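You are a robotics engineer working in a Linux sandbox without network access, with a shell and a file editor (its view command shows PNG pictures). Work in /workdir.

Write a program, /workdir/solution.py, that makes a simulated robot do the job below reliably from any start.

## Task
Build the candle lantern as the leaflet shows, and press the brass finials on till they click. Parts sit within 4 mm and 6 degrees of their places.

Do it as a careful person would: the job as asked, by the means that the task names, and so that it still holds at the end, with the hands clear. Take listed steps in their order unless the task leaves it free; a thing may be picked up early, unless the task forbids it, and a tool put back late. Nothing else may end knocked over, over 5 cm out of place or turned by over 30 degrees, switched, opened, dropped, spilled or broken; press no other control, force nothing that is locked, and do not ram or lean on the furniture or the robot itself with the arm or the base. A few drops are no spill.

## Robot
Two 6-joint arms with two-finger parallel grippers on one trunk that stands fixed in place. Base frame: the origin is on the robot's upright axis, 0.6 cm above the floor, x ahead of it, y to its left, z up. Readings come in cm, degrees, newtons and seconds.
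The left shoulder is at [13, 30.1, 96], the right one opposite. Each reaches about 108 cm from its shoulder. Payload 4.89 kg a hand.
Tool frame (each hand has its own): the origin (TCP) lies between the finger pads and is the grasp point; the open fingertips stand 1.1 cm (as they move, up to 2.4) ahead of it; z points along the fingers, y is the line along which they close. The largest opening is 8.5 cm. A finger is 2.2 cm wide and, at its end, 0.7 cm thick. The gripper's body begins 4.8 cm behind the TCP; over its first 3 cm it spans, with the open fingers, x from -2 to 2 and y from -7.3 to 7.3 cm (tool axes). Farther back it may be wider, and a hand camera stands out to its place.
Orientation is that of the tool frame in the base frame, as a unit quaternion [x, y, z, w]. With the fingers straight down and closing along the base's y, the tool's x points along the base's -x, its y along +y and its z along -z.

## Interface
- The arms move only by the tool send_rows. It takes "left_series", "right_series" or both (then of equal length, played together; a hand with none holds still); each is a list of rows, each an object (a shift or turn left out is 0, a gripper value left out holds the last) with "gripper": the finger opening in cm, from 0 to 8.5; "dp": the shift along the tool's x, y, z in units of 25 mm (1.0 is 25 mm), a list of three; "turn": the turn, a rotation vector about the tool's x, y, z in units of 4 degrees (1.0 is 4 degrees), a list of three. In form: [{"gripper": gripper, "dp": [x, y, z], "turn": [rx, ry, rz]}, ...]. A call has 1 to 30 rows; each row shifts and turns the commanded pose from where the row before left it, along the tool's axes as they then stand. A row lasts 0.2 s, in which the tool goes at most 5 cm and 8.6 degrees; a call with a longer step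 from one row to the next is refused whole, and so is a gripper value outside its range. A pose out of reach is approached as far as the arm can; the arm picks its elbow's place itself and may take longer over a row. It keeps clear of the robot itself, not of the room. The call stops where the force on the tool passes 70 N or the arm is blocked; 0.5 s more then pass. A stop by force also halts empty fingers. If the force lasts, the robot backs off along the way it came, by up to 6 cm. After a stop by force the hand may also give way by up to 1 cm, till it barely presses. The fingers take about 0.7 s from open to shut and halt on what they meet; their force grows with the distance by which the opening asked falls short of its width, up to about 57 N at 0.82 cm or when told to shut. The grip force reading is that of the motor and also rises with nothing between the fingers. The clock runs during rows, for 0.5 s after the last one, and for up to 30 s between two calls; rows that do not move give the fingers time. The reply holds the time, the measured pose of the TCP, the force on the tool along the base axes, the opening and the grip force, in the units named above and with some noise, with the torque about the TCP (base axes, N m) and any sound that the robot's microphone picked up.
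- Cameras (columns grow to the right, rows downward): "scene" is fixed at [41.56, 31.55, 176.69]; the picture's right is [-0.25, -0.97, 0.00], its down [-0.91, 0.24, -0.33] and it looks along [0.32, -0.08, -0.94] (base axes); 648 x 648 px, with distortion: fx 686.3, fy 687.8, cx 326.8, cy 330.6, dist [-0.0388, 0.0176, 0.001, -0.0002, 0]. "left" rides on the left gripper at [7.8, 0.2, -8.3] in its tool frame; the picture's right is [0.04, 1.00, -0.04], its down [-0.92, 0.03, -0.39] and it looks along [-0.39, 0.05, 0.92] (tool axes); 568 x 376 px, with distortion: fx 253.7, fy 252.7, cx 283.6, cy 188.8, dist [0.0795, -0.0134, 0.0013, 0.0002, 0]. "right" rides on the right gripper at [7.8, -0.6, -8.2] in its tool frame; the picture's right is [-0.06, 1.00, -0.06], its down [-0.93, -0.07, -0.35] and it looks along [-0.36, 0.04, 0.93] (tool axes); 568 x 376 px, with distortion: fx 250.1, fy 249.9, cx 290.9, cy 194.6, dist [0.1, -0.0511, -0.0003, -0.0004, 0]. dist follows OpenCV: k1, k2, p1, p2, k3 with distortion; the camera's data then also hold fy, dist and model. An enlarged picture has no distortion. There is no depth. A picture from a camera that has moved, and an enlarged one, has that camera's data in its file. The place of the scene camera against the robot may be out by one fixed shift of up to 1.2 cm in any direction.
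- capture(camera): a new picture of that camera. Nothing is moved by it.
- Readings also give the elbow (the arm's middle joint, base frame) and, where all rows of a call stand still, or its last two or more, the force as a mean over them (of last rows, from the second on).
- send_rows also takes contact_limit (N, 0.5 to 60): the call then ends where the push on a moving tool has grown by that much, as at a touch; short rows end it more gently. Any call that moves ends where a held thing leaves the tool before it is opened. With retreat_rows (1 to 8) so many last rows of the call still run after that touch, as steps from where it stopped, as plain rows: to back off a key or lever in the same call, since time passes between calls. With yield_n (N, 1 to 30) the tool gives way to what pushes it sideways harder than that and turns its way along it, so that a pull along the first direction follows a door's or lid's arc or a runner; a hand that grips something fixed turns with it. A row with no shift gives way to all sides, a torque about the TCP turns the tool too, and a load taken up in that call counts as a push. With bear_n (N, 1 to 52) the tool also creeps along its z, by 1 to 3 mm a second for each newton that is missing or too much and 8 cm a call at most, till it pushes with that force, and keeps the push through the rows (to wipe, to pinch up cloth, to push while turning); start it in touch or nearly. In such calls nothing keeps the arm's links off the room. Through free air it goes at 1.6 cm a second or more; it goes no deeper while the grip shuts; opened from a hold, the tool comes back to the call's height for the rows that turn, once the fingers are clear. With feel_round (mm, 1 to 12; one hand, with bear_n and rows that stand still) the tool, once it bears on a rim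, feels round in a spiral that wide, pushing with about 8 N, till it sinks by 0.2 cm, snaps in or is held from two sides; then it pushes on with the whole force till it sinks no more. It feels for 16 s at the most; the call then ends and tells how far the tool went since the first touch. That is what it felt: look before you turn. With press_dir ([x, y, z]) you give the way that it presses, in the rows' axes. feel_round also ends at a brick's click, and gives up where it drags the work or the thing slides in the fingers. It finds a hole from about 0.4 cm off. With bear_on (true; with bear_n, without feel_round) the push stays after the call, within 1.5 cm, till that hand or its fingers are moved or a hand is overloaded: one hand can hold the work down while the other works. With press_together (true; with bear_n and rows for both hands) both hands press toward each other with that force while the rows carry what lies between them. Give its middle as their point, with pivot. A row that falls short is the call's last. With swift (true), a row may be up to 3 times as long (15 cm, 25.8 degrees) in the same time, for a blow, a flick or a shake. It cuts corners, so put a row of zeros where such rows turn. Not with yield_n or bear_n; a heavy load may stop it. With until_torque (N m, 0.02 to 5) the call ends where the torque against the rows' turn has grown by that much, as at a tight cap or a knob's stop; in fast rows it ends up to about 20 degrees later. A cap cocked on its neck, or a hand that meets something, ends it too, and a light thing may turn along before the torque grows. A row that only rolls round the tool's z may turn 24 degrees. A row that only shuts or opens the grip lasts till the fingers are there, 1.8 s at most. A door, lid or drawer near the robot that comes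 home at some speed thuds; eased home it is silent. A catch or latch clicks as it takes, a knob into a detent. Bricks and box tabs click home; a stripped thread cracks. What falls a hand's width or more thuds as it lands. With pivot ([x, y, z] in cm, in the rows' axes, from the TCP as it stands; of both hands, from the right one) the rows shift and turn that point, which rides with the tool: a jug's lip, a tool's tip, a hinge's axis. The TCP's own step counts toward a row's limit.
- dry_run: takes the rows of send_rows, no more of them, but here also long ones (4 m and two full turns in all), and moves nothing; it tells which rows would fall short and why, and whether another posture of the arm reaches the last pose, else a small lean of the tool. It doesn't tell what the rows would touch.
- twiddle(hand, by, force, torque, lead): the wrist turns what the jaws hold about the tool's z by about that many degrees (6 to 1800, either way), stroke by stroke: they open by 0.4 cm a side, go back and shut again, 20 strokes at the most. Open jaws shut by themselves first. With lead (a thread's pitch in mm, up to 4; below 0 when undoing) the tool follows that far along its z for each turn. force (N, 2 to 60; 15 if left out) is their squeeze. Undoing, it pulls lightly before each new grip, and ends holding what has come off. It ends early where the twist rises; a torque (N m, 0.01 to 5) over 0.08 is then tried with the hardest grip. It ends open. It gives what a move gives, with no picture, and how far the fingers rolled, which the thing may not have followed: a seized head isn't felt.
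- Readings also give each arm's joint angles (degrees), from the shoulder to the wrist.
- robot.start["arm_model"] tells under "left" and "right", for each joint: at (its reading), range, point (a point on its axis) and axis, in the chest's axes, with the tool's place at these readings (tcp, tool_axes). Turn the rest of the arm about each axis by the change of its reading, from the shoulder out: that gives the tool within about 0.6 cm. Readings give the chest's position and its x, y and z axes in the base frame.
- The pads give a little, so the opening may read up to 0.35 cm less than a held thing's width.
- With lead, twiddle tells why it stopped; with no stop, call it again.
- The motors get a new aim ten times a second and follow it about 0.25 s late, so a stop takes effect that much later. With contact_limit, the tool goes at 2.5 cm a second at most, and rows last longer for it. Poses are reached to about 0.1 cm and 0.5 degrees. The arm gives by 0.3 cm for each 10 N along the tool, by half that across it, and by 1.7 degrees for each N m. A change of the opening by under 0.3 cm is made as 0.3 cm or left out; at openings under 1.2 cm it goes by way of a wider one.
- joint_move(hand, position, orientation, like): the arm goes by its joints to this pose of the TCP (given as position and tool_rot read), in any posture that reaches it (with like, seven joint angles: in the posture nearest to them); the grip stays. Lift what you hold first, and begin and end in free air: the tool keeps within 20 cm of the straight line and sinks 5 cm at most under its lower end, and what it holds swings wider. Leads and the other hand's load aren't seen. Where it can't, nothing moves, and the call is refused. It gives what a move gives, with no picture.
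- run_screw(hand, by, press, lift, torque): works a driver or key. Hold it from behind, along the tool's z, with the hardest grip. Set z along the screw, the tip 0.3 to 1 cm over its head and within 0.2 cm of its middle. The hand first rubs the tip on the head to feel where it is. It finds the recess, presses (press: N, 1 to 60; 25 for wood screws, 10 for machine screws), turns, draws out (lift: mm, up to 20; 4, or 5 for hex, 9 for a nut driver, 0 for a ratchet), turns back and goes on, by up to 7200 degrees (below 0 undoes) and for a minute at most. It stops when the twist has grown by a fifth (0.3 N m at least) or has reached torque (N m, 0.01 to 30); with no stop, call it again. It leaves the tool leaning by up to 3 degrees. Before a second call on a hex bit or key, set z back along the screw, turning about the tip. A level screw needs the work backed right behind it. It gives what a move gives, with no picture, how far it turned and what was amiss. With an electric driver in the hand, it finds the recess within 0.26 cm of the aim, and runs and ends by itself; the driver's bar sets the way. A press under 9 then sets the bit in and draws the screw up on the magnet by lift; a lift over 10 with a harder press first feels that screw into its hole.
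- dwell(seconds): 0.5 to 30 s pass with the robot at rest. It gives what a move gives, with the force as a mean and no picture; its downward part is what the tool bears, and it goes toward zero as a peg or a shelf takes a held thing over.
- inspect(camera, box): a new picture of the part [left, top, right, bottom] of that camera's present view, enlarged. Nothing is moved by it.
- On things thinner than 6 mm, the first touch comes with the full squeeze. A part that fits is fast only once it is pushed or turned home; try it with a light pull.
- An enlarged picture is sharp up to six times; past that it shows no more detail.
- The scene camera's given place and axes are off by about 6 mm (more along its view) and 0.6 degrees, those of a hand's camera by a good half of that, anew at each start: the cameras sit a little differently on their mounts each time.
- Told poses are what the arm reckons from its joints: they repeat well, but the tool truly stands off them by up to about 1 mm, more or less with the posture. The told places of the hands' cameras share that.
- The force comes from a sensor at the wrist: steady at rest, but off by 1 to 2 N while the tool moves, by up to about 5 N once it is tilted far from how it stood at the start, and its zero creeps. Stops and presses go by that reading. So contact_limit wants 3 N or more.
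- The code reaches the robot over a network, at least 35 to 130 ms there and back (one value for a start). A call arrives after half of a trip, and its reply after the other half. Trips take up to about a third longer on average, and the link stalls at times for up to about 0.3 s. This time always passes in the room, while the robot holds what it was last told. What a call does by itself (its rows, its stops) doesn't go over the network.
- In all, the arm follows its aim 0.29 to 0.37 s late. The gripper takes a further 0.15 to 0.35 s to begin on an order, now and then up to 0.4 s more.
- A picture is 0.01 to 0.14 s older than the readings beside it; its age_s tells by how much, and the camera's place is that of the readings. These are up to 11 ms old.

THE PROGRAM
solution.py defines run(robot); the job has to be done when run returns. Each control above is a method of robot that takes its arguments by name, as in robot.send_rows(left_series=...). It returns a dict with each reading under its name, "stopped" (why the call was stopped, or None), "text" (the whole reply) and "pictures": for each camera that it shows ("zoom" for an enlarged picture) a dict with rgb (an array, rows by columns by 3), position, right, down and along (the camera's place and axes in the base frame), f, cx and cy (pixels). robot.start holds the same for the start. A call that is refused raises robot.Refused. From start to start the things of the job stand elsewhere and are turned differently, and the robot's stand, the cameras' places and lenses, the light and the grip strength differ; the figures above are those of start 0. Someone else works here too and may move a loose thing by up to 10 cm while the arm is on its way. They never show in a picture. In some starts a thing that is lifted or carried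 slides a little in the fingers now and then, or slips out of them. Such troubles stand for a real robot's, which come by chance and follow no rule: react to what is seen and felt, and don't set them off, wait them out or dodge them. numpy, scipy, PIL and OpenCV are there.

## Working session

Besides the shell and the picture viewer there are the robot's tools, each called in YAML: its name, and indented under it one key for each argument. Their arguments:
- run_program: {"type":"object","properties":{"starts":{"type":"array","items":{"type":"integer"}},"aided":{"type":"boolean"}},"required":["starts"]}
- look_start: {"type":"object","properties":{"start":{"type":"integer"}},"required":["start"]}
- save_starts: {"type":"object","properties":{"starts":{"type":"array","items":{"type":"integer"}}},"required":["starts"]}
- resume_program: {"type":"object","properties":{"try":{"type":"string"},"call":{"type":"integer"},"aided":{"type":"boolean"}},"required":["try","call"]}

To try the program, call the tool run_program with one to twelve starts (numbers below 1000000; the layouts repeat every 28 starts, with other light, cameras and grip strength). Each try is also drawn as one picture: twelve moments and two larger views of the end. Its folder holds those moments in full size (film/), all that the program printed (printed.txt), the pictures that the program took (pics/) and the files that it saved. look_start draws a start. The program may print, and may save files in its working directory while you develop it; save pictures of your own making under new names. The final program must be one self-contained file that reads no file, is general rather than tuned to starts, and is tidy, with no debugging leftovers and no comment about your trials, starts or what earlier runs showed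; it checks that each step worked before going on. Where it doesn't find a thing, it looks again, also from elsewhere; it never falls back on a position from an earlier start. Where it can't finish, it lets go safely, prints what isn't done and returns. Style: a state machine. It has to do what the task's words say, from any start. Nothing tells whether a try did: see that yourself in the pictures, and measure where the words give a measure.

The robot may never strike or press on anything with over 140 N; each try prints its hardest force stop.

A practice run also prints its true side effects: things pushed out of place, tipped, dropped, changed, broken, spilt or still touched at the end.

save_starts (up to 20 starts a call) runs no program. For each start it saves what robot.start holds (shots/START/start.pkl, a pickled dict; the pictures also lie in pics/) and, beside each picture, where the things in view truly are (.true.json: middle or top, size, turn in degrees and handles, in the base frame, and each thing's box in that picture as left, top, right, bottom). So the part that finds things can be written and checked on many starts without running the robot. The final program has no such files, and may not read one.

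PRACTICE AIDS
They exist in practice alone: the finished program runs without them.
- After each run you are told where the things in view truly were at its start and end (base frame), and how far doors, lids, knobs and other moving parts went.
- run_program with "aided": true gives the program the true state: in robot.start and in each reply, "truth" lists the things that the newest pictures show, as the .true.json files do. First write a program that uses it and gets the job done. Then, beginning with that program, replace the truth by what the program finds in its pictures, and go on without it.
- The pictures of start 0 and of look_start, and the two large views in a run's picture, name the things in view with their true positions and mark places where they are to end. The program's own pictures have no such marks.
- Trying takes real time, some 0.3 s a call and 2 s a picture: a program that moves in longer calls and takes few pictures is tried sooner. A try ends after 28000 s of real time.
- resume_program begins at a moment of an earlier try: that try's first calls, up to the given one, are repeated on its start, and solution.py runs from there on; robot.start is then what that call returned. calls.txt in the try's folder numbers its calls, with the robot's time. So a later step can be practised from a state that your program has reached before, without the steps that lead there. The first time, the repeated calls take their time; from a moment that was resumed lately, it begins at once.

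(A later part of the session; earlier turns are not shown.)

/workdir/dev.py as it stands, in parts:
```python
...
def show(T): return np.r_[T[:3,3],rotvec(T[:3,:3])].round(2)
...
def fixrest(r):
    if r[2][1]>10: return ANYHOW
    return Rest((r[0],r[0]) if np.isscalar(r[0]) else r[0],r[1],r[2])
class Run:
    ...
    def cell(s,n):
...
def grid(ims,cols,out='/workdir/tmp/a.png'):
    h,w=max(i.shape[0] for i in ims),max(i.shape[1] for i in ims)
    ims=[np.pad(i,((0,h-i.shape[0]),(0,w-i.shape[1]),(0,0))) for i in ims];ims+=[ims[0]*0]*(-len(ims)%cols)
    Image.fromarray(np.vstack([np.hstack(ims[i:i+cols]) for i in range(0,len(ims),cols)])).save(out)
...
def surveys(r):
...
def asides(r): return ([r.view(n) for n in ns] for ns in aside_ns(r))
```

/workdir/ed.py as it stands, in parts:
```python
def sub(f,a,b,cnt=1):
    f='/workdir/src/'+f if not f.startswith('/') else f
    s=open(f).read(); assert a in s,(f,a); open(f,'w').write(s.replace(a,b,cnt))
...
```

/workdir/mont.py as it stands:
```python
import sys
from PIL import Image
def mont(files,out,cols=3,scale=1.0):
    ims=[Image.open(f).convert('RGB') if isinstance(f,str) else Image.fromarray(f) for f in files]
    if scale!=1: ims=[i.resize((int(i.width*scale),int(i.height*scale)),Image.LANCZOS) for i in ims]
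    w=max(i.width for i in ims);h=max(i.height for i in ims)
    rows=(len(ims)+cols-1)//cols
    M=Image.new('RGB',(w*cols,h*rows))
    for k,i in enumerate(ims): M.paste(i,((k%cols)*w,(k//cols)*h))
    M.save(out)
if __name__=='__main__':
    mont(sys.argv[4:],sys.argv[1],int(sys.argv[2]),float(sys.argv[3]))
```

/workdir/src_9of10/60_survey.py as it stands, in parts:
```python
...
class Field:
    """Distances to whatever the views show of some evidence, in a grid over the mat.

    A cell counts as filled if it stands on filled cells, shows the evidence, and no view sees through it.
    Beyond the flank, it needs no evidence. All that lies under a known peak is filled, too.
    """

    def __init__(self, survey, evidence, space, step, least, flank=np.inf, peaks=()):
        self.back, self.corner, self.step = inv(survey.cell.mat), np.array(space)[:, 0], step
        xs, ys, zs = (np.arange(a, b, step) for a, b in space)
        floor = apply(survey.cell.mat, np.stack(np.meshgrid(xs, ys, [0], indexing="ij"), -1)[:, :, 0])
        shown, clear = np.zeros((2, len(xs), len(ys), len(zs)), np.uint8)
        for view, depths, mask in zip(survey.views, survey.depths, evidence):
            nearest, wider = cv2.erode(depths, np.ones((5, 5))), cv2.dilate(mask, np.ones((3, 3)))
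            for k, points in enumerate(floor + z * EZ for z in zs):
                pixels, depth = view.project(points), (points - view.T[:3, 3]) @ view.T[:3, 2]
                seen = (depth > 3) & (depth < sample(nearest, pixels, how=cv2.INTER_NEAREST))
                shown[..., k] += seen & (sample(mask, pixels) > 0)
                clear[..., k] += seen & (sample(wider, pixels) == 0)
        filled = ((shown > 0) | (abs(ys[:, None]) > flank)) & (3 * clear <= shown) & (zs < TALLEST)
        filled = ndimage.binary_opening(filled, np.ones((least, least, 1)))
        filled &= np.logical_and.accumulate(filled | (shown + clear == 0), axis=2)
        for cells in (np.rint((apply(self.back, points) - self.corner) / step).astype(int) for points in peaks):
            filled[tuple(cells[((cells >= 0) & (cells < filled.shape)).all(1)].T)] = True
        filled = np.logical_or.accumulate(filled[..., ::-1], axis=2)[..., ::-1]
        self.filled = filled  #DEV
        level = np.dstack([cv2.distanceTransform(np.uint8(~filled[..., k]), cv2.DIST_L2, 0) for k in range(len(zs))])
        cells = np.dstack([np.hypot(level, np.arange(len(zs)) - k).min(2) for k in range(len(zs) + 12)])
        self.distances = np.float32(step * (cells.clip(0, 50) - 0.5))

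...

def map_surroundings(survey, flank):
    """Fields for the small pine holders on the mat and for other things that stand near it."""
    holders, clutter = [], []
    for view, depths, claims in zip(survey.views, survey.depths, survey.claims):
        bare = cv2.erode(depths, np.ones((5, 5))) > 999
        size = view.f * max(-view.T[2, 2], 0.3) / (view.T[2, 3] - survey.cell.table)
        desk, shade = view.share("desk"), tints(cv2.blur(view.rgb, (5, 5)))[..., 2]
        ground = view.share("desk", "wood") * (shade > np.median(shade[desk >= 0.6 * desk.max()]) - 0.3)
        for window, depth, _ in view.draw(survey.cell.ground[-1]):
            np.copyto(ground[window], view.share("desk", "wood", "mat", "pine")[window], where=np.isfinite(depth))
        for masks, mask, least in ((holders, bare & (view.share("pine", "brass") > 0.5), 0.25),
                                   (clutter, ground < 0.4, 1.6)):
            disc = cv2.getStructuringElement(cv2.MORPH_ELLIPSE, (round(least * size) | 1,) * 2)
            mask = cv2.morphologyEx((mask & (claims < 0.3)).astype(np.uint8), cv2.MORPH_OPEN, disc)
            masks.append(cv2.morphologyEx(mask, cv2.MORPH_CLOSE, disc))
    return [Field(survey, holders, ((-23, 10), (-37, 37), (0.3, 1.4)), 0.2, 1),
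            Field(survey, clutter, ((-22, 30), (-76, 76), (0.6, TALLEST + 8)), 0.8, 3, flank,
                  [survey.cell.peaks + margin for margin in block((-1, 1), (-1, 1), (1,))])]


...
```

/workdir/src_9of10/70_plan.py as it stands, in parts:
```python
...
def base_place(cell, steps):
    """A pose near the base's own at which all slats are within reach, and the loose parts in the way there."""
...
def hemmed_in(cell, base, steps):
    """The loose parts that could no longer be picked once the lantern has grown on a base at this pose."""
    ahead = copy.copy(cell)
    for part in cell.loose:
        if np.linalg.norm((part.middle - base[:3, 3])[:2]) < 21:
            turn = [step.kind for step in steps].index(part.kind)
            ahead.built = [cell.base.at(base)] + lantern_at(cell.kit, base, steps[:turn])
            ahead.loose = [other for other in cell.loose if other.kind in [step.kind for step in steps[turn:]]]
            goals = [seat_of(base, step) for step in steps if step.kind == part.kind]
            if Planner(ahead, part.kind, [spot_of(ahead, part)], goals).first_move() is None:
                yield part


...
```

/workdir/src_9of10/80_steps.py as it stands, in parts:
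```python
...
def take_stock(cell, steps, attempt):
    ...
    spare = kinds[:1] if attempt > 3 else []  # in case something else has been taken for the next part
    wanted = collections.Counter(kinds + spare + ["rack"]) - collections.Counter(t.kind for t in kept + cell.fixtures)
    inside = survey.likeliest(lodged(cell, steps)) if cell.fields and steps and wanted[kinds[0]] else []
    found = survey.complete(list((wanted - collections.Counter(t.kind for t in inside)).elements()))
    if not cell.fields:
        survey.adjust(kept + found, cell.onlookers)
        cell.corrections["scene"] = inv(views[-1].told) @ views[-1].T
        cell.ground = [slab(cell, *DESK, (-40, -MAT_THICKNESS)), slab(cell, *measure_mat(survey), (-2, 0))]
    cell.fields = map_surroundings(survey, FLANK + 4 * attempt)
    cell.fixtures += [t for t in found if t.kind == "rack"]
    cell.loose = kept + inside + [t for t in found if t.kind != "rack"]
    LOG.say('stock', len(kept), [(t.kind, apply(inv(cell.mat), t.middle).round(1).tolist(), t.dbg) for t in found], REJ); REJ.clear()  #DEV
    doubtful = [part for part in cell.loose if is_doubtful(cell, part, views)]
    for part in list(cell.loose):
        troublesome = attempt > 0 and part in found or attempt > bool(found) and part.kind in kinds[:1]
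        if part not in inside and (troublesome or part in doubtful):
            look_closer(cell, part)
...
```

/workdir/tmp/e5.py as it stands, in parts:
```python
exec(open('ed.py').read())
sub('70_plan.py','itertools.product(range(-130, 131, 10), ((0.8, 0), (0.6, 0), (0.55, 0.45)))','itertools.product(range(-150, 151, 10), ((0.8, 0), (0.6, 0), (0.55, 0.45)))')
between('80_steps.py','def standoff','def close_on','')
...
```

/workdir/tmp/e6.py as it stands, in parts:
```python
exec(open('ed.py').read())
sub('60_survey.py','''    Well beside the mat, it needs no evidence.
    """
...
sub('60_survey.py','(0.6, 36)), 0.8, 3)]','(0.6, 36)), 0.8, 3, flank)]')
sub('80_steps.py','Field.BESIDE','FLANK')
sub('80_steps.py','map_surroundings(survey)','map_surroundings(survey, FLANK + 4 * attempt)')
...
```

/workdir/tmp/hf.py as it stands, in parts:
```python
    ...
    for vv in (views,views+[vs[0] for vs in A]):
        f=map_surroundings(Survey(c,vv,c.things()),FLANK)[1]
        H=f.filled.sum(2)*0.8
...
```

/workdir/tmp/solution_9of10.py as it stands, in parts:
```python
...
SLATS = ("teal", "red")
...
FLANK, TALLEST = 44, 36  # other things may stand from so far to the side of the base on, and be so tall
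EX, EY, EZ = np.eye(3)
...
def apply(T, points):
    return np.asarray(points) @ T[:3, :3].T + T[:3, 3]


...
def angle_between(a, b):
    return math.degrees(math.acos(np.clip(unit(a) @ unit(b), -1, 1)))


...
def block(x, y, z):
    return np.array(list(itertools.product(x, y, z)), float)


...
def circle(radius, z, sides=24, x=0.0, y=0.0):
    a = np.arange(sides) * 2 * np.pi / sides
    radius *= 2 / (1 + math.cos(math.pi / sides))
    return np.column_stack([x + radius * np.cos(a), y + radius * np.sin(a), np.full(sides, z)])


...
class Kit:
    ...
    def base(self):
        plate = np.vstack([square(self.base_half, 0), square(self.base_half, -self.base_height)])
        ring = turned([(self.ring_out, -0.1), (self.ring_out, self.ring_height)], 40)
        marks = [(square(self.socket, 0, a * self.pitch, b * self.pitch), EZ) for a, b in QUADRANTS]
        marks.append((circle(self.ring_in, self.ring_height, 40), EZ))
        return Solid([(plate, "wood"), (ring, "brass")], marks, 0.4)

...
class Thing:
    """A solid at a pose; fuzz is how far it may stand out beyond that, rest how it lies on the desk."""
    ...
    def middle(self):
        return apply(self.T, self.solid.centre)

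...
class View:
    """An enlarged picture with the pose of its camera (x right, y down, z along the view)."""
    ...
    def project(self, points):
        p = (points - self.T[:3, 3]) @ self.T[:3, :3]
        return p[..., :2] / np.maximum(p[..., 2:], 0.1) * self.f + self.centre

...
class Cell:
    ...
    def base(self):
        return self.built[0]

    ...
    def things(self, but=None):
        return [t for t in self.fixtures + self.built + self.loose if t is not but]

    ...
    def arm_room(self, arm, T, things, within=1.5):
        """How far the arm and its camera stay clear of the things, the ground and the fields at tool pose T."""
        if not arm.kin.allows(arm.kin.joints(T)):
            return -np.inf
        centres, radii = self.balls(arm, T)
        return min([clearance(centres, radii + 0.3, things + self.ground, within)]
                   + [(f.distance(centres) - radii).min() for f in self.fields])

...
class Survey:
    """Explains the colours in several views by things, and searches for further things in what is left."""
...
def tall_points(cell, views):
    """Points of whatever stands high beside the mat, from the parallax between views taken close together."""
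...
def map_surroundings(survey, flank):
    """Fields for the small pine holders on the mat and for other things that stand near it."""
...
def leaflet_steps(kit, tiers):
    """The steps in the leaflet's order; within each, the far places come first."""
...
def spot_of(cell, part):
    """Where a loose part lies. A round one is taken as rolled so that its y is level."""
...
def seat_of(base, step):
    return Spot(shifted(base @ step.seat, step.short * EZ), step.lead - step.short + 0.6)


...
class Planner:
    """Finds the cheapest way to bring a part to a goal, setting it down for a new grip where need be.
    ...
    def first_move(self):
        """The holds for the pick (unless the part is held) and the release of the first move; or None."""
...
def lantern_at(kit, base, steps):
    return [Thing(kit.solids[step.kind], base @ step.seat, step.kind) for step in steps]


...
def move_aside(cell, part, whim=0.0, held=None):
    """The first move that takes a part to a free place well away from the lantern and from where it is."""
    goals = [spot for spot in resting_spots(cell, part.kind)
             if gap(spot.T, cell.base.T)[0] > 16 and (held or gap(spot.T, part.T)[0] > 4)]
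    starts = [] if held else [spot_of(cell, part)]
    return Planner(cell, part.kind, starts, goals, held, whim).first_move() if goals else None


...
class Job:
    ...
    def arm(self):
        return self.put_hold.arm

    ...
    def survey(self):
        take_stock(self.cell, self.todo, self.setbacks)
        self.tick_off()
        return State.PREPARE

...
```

View /workdir/tmp/a.png

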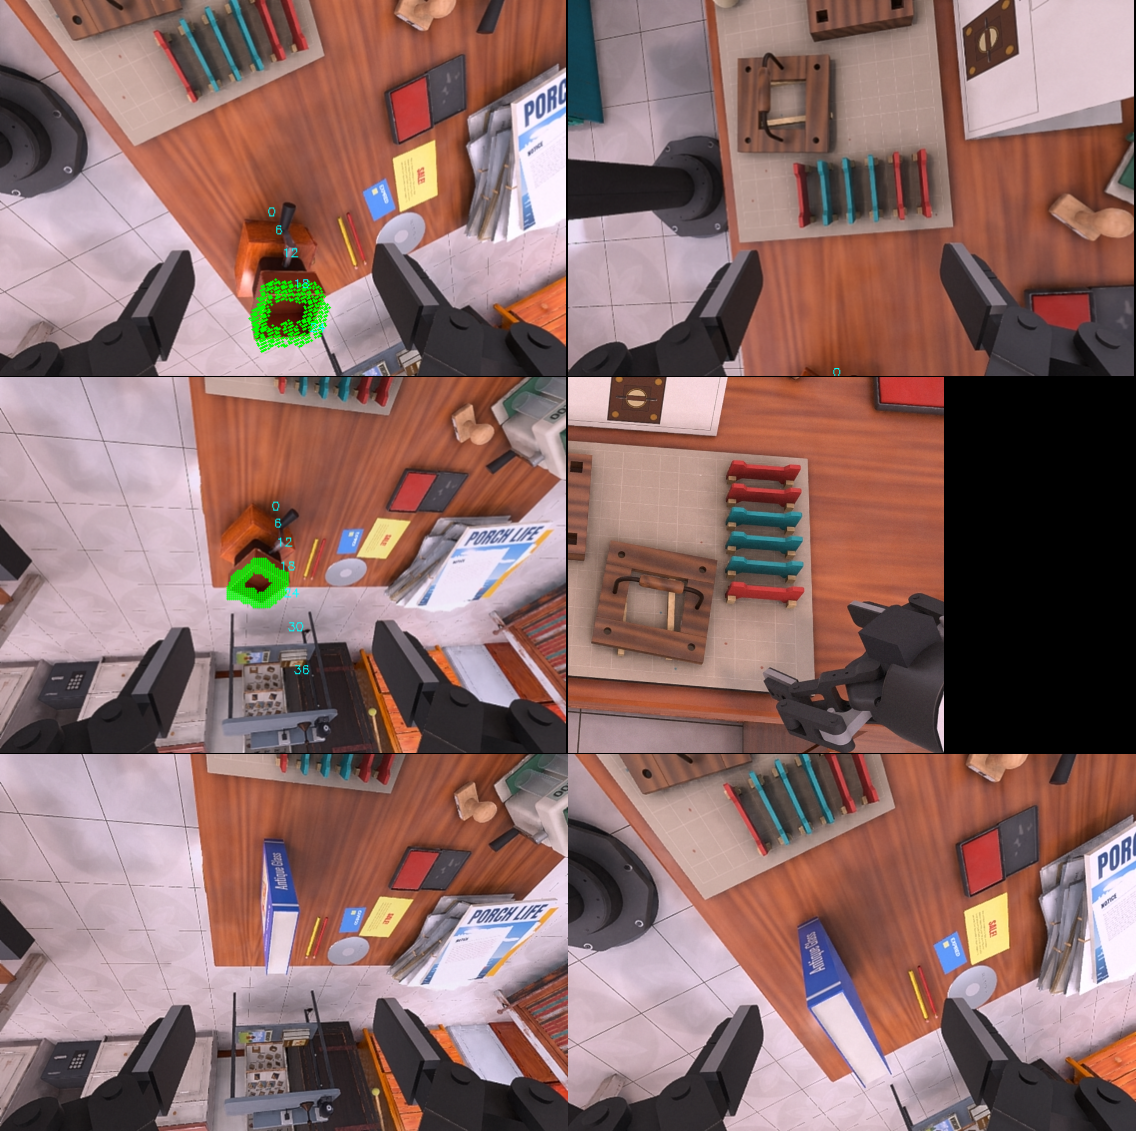

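```bash
cd /workdir && cmp solution.py tmp/solution_9of10.py; cat > tmp/book.py <<'EOF'
from dev import *
r=Run('039_start27');b,c,views=next(surveys(r))
d='038_start27'
M=dict(zip([int(l.split()[0]) for l in open(f'runs/{d}/calls.txt') if 'inspect' in l],sorted(glob.glob(f'runs/{d}/pics/*_zoom.png'),key=lambda f:int(os.path.basename(f).split('_')[0]))))
J={n:json.load(open(f[:-3]+'json')) for n,f in M.items() if n<52}
def other(v):
    n=min(J,key=lambda n:np.linalg.norm(J[n]['position']-v.told[:3,3])+abs(J[n]['cx']-v.centre[0])*.01+abs(J[n]['f']-v.f)*.01+10*np.linalg.norm(J[n]['along']-v.told[:3,2]))
    w=View(dict(J[n],rgb=np.array(Image.open(M[n]).convert('RGB'))),v.camera,c.corrections[v.camera],v.mat_tint);w.screens=v.screens;return w
views=[other(v) for v in views];A=[[other(v) for v in vs] for vs in asides(r)]
th=[Thing(c.kit.solids[k],T,k,rest=fixrest(x)) for k,T,x in pickle.load(open('tmp/f27.pkl','rb'))]
c.loose=[t for t in th if t.kind!='rack'];c.fixtures+=[t for t in th if t.kind=='rack']
c.peaks=np.vstack([tall_points(c,vs) for vs in A])
steps=leaflet_steps(c.kit,('teal','red'))
far=max([p for p in c.loose if p.kind in SLATS],key=lambda p:p.middle[0])
def heights(f):
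    h=f.filled.sum(2)*f.step
    im=cv2.applyColorMap(np.uint8(h.clip(0,40)*6),cv2.COLORMAP_TURBO)[...,::-1];im[h==0]=255
    return cv2.resize(np.ascontiguousarray(im[::-1,::-1]),None,fx=3,fy=3,interpolation=cv2.INTER_NEAREST)
def late():
    a=copy.copy(c);a.built=[c.base]+lantern_at(c.kit,c.base.T,steps[:12]);a.loose=[far]+[t for t in c.loose if t.kind in('top','finial')]
    m=Planner(a,'red',[spot_of(a,far)],[seat_of(c.base.T,steps[12])]).first_move()
    return m and (m[0].arm.name,round(angle_between(m[0].T[:3,2],-EZ)),round(a.arm_room(m[0].arm,m[0].T,a.things(but=far),9),1))
if __name__=='__main__':
    Q=apply(inv(c.mat),c.peaks);Q=Q[Q[:,1]<0];print(len(Q),np.percentile(Q,(0,5,50,95,100),axis=0).round(1))
    ims=[]
    for att in (0,2,8):
        c.fields=map_surroundings(Survey(c,views,c.things()),FLANK+4*att);ims.append(heights(c.fields[1]))
        m=move_aside(c,far);print(att,late(),m and (m[0].arm.name,angle_between(m[0].T[:3,2],-EZ)))
    v=A[1][0];im=v.rgb.copy()
    for p in v.project(c.peaks): cv2.circle(im,tuple(p.round().astype(int)),1,(0,255,0),-1)
    grid(ims+[im[60:255]],2)
EOF
./py tmp/book.py
```

```text
517 [[-11.6 -59.5  14. ]
 [-10.9 -58.   14.5]
 [ -9.3 -47.3  20. ]
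 [ -7.8 -44.   21. ]
 [ -7.3 -43.3  21.8]]
0 None ('left', 54.051714470955055)
2 None ('left', 54.051714470955055)
8 None ('left', 54.051714470955055)
```

View /workdir/tmp/a.png

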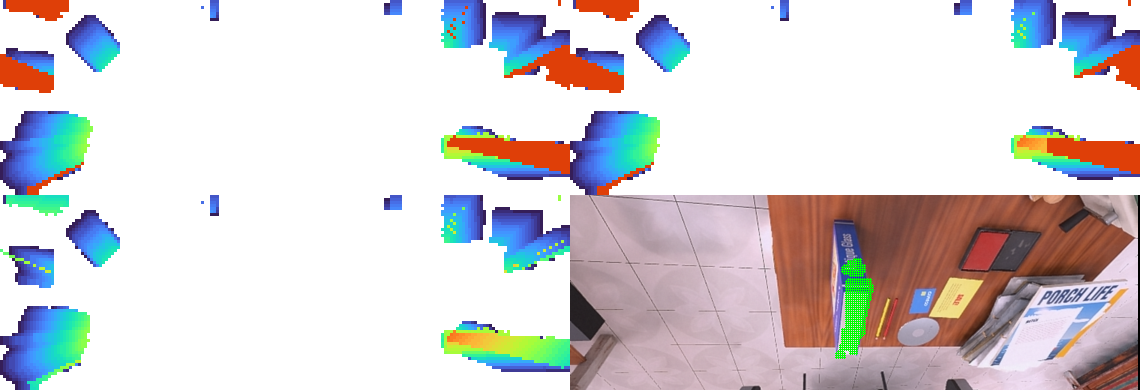

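```bash
cd /workdir && cat > tmp/e.py <<'EOF'
exec(open('ed.py').read())
sub('60_survey.py', '''    Beyond the flank, it needs no evidence. All that lies under a known peak is filled, too.
    """

    def __init__(self, survey, evidence, space, step, least, flank=np.inf, peaks=()):
''', '''    Beyond the flank, it needs no evidence. All that lies under a known peak is filled, too; and so far
    around the peaks as they are trusted, nothing is taken to be taller than they are.
    """

    def __init__(self, survey, evidence, space, step, least, flank=np.inf, peaks=(), trusted=0.0):
''')
sub('60_survey.py', '''        for cells in (np.rint((apply(self.back, points) - self.corner) / step).astype(int) for points in peaks):
            filled[tuple(cells[((cells >= 0) & (cells < filled.shape)).all(1)].T)] = True
        filled = np.logical_or.accumulate(filled[..., ::-1], axis=2)[..., ::-1]
''', '''        measured = np.zeros_like(filled)
        for cells in (np.rint((apply(self.back, points) - self.corner) / step).astype(int) for points in peaks):
            measured[tuple(cells[((cells >= 0) & (cells < filled.shape)).all(1)].T)] = True
        filled, measured = (np.logical_or.accumulate(tops[..., ::-1], axis=2)[..., ::-1]
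                            for tops in (filled | measured, measured))
        if trusted:
            around = ndimage.maximum_filter(measured, (2 * round(trusted / step) + 1,) * 2 + (1,))
            filled &= around | ~around[..., :1]
''')
sub('60_survey.py', '''def map_surroundings(survey, flank):
    """Fields for the small pine holders on the mat and for other things that stand near it."""
''', '''def map_surroundings(survey, attempt):
    """Fields for the small pine holders on the mat and for other things near it; each attempt assumes less."""
''')
sub('60_survey.py', '''0.8, 3, flank,
                  [survey.cell.peaks + margin for margin in block((-1, 1), (-1, 1), (1,))])]
''', '''0.8, 3, FLANK + 4 * attempt,
                  [survey.cell.peaks + margin for margin in block((-1, 1), (-1, 1), (1,))], 8 * (attempt > 2))]
''')
sub('80_steps.py', 'map_surroundings(survey, FLANK + 4 * attempt)', 'map_surroundings(survey, attempt)')
sub('70_plan.py', '''        if np.linalg.norm((part.middle - base[:3, 3])[:2]) < 21:
            turn''', '''        if part.kind in SLATS or np.linalg.norm((part.middle - base[:3, 3])[:2]) < 21:
            turn''')
EOF
python3 tmp/e.py; sed -i 's/FLANK+4\*att/att/; s/for att in (0,2,8)/for att in (0,3,8)/' tmp/book.py; sed -i 's/c.things()),FLANK)/c.things()),0)/' tmp/hf.py; cat >> tmp/book.py <<'EOF'
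    c.fields=map_surroundings(Survey(c,views,c.things()),0);t=time.time();H=list(hemmed_in(c,c.base.T,steps));print([(p.kind,p is far) for p in H],time.time()-t)
    m=move_aside(c,far);print([(h.arm.name,round(angle_between(h.T[:3,2],-EZ)),show(inv(c.mat)@h.spot.T)) for h in m])
EOF
./py tmp/book.py; cat > tmp/v.py <<'EOF'
from dev import *
for d in sorted(glob.glob('runs/03[245]_*')):
    r=Run(d[5:]);b=next(int(l.split()[0]) for l in open(d+'/log.txt') if ' stock ' in l)
    c=r.cell(min(k for k in r.V if k>b));_,_,views=next(surveys(r))
    c.peaks=np.vstack([c.peaks]+[tall_points(c,vs) for vs in asides(r)])
    c.fields=map_surroundings(Survey(c,views,c.things()),0)
    steps=leaflet_steps(c.kit,('teal','red'));place,_=base_place(c,steps);t=time.time()
    H=list(hemmed_in(c,place,steps));t=time.time()-t
    print(d,round(t),[(p.kind,apply(inv(c.mat),p.middle).round()[:2].tolist(),bool(move_aside(c,p))) for p in H],flush=True)
EOF
timeout 520 ./py tmp/v.py
```

```text
517 [[-11.6 -59.5  14. ]
 [-10.9 -58.   14.5]
 [ -9.3 -47.3  20. ]
 [ -7.8 -44.   21. ]
 [ -7.3 -43.3  21.8]]
0 None ('left', 54.051714470955055)
3 ('right', 18, np.float64(0.2)) ('right', 8.985934732563003)
8 ('right', 18, np.float64(0.2)) ('right', 8.985934732563003)
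[('red', True)] 28.193275451660156
[('left', 54, array([  6.1 , -28.03,   2.25,  -0.65,  -0.58,  90.01])), ('left', 54, array([-11.  ,  15.  ,   2.12,   0.  ,   0.  , 152.76]))]
runs/032_start126 30 []
runs/032_start143 25 []
runs/032_start144 26 []
runs/032_start28 32 []
runs/032_start41 28 []
runs/034_start100 31 []
runs/034_start113 25 [('finial', [-9.0, -3.0], True), ('teal', [4.0, -29.0], False), ('teal', [-2.0, -29.0], False), ('teal', [-12.0, -29.0], False), ('red', [-9.0, -29.0], False)]
runs/034_start28 33 []
runs/034_start38 24 [('finial', [-3.0, 9.0], True)]
runs/034_start40 23 []
runs/035_start101 28 []
runs/035_start141 37 [('finial', [-9.0, -4.0], True), ('red', [-9.0, -29.0], False), ('teal', [-2.0, -29.0], False), ('teal', [-12.0, -29.0], False)]
runs/035_start66 22 [('finial', [-3.0, 9.0], True)]
runs/035_start70 30 []
```

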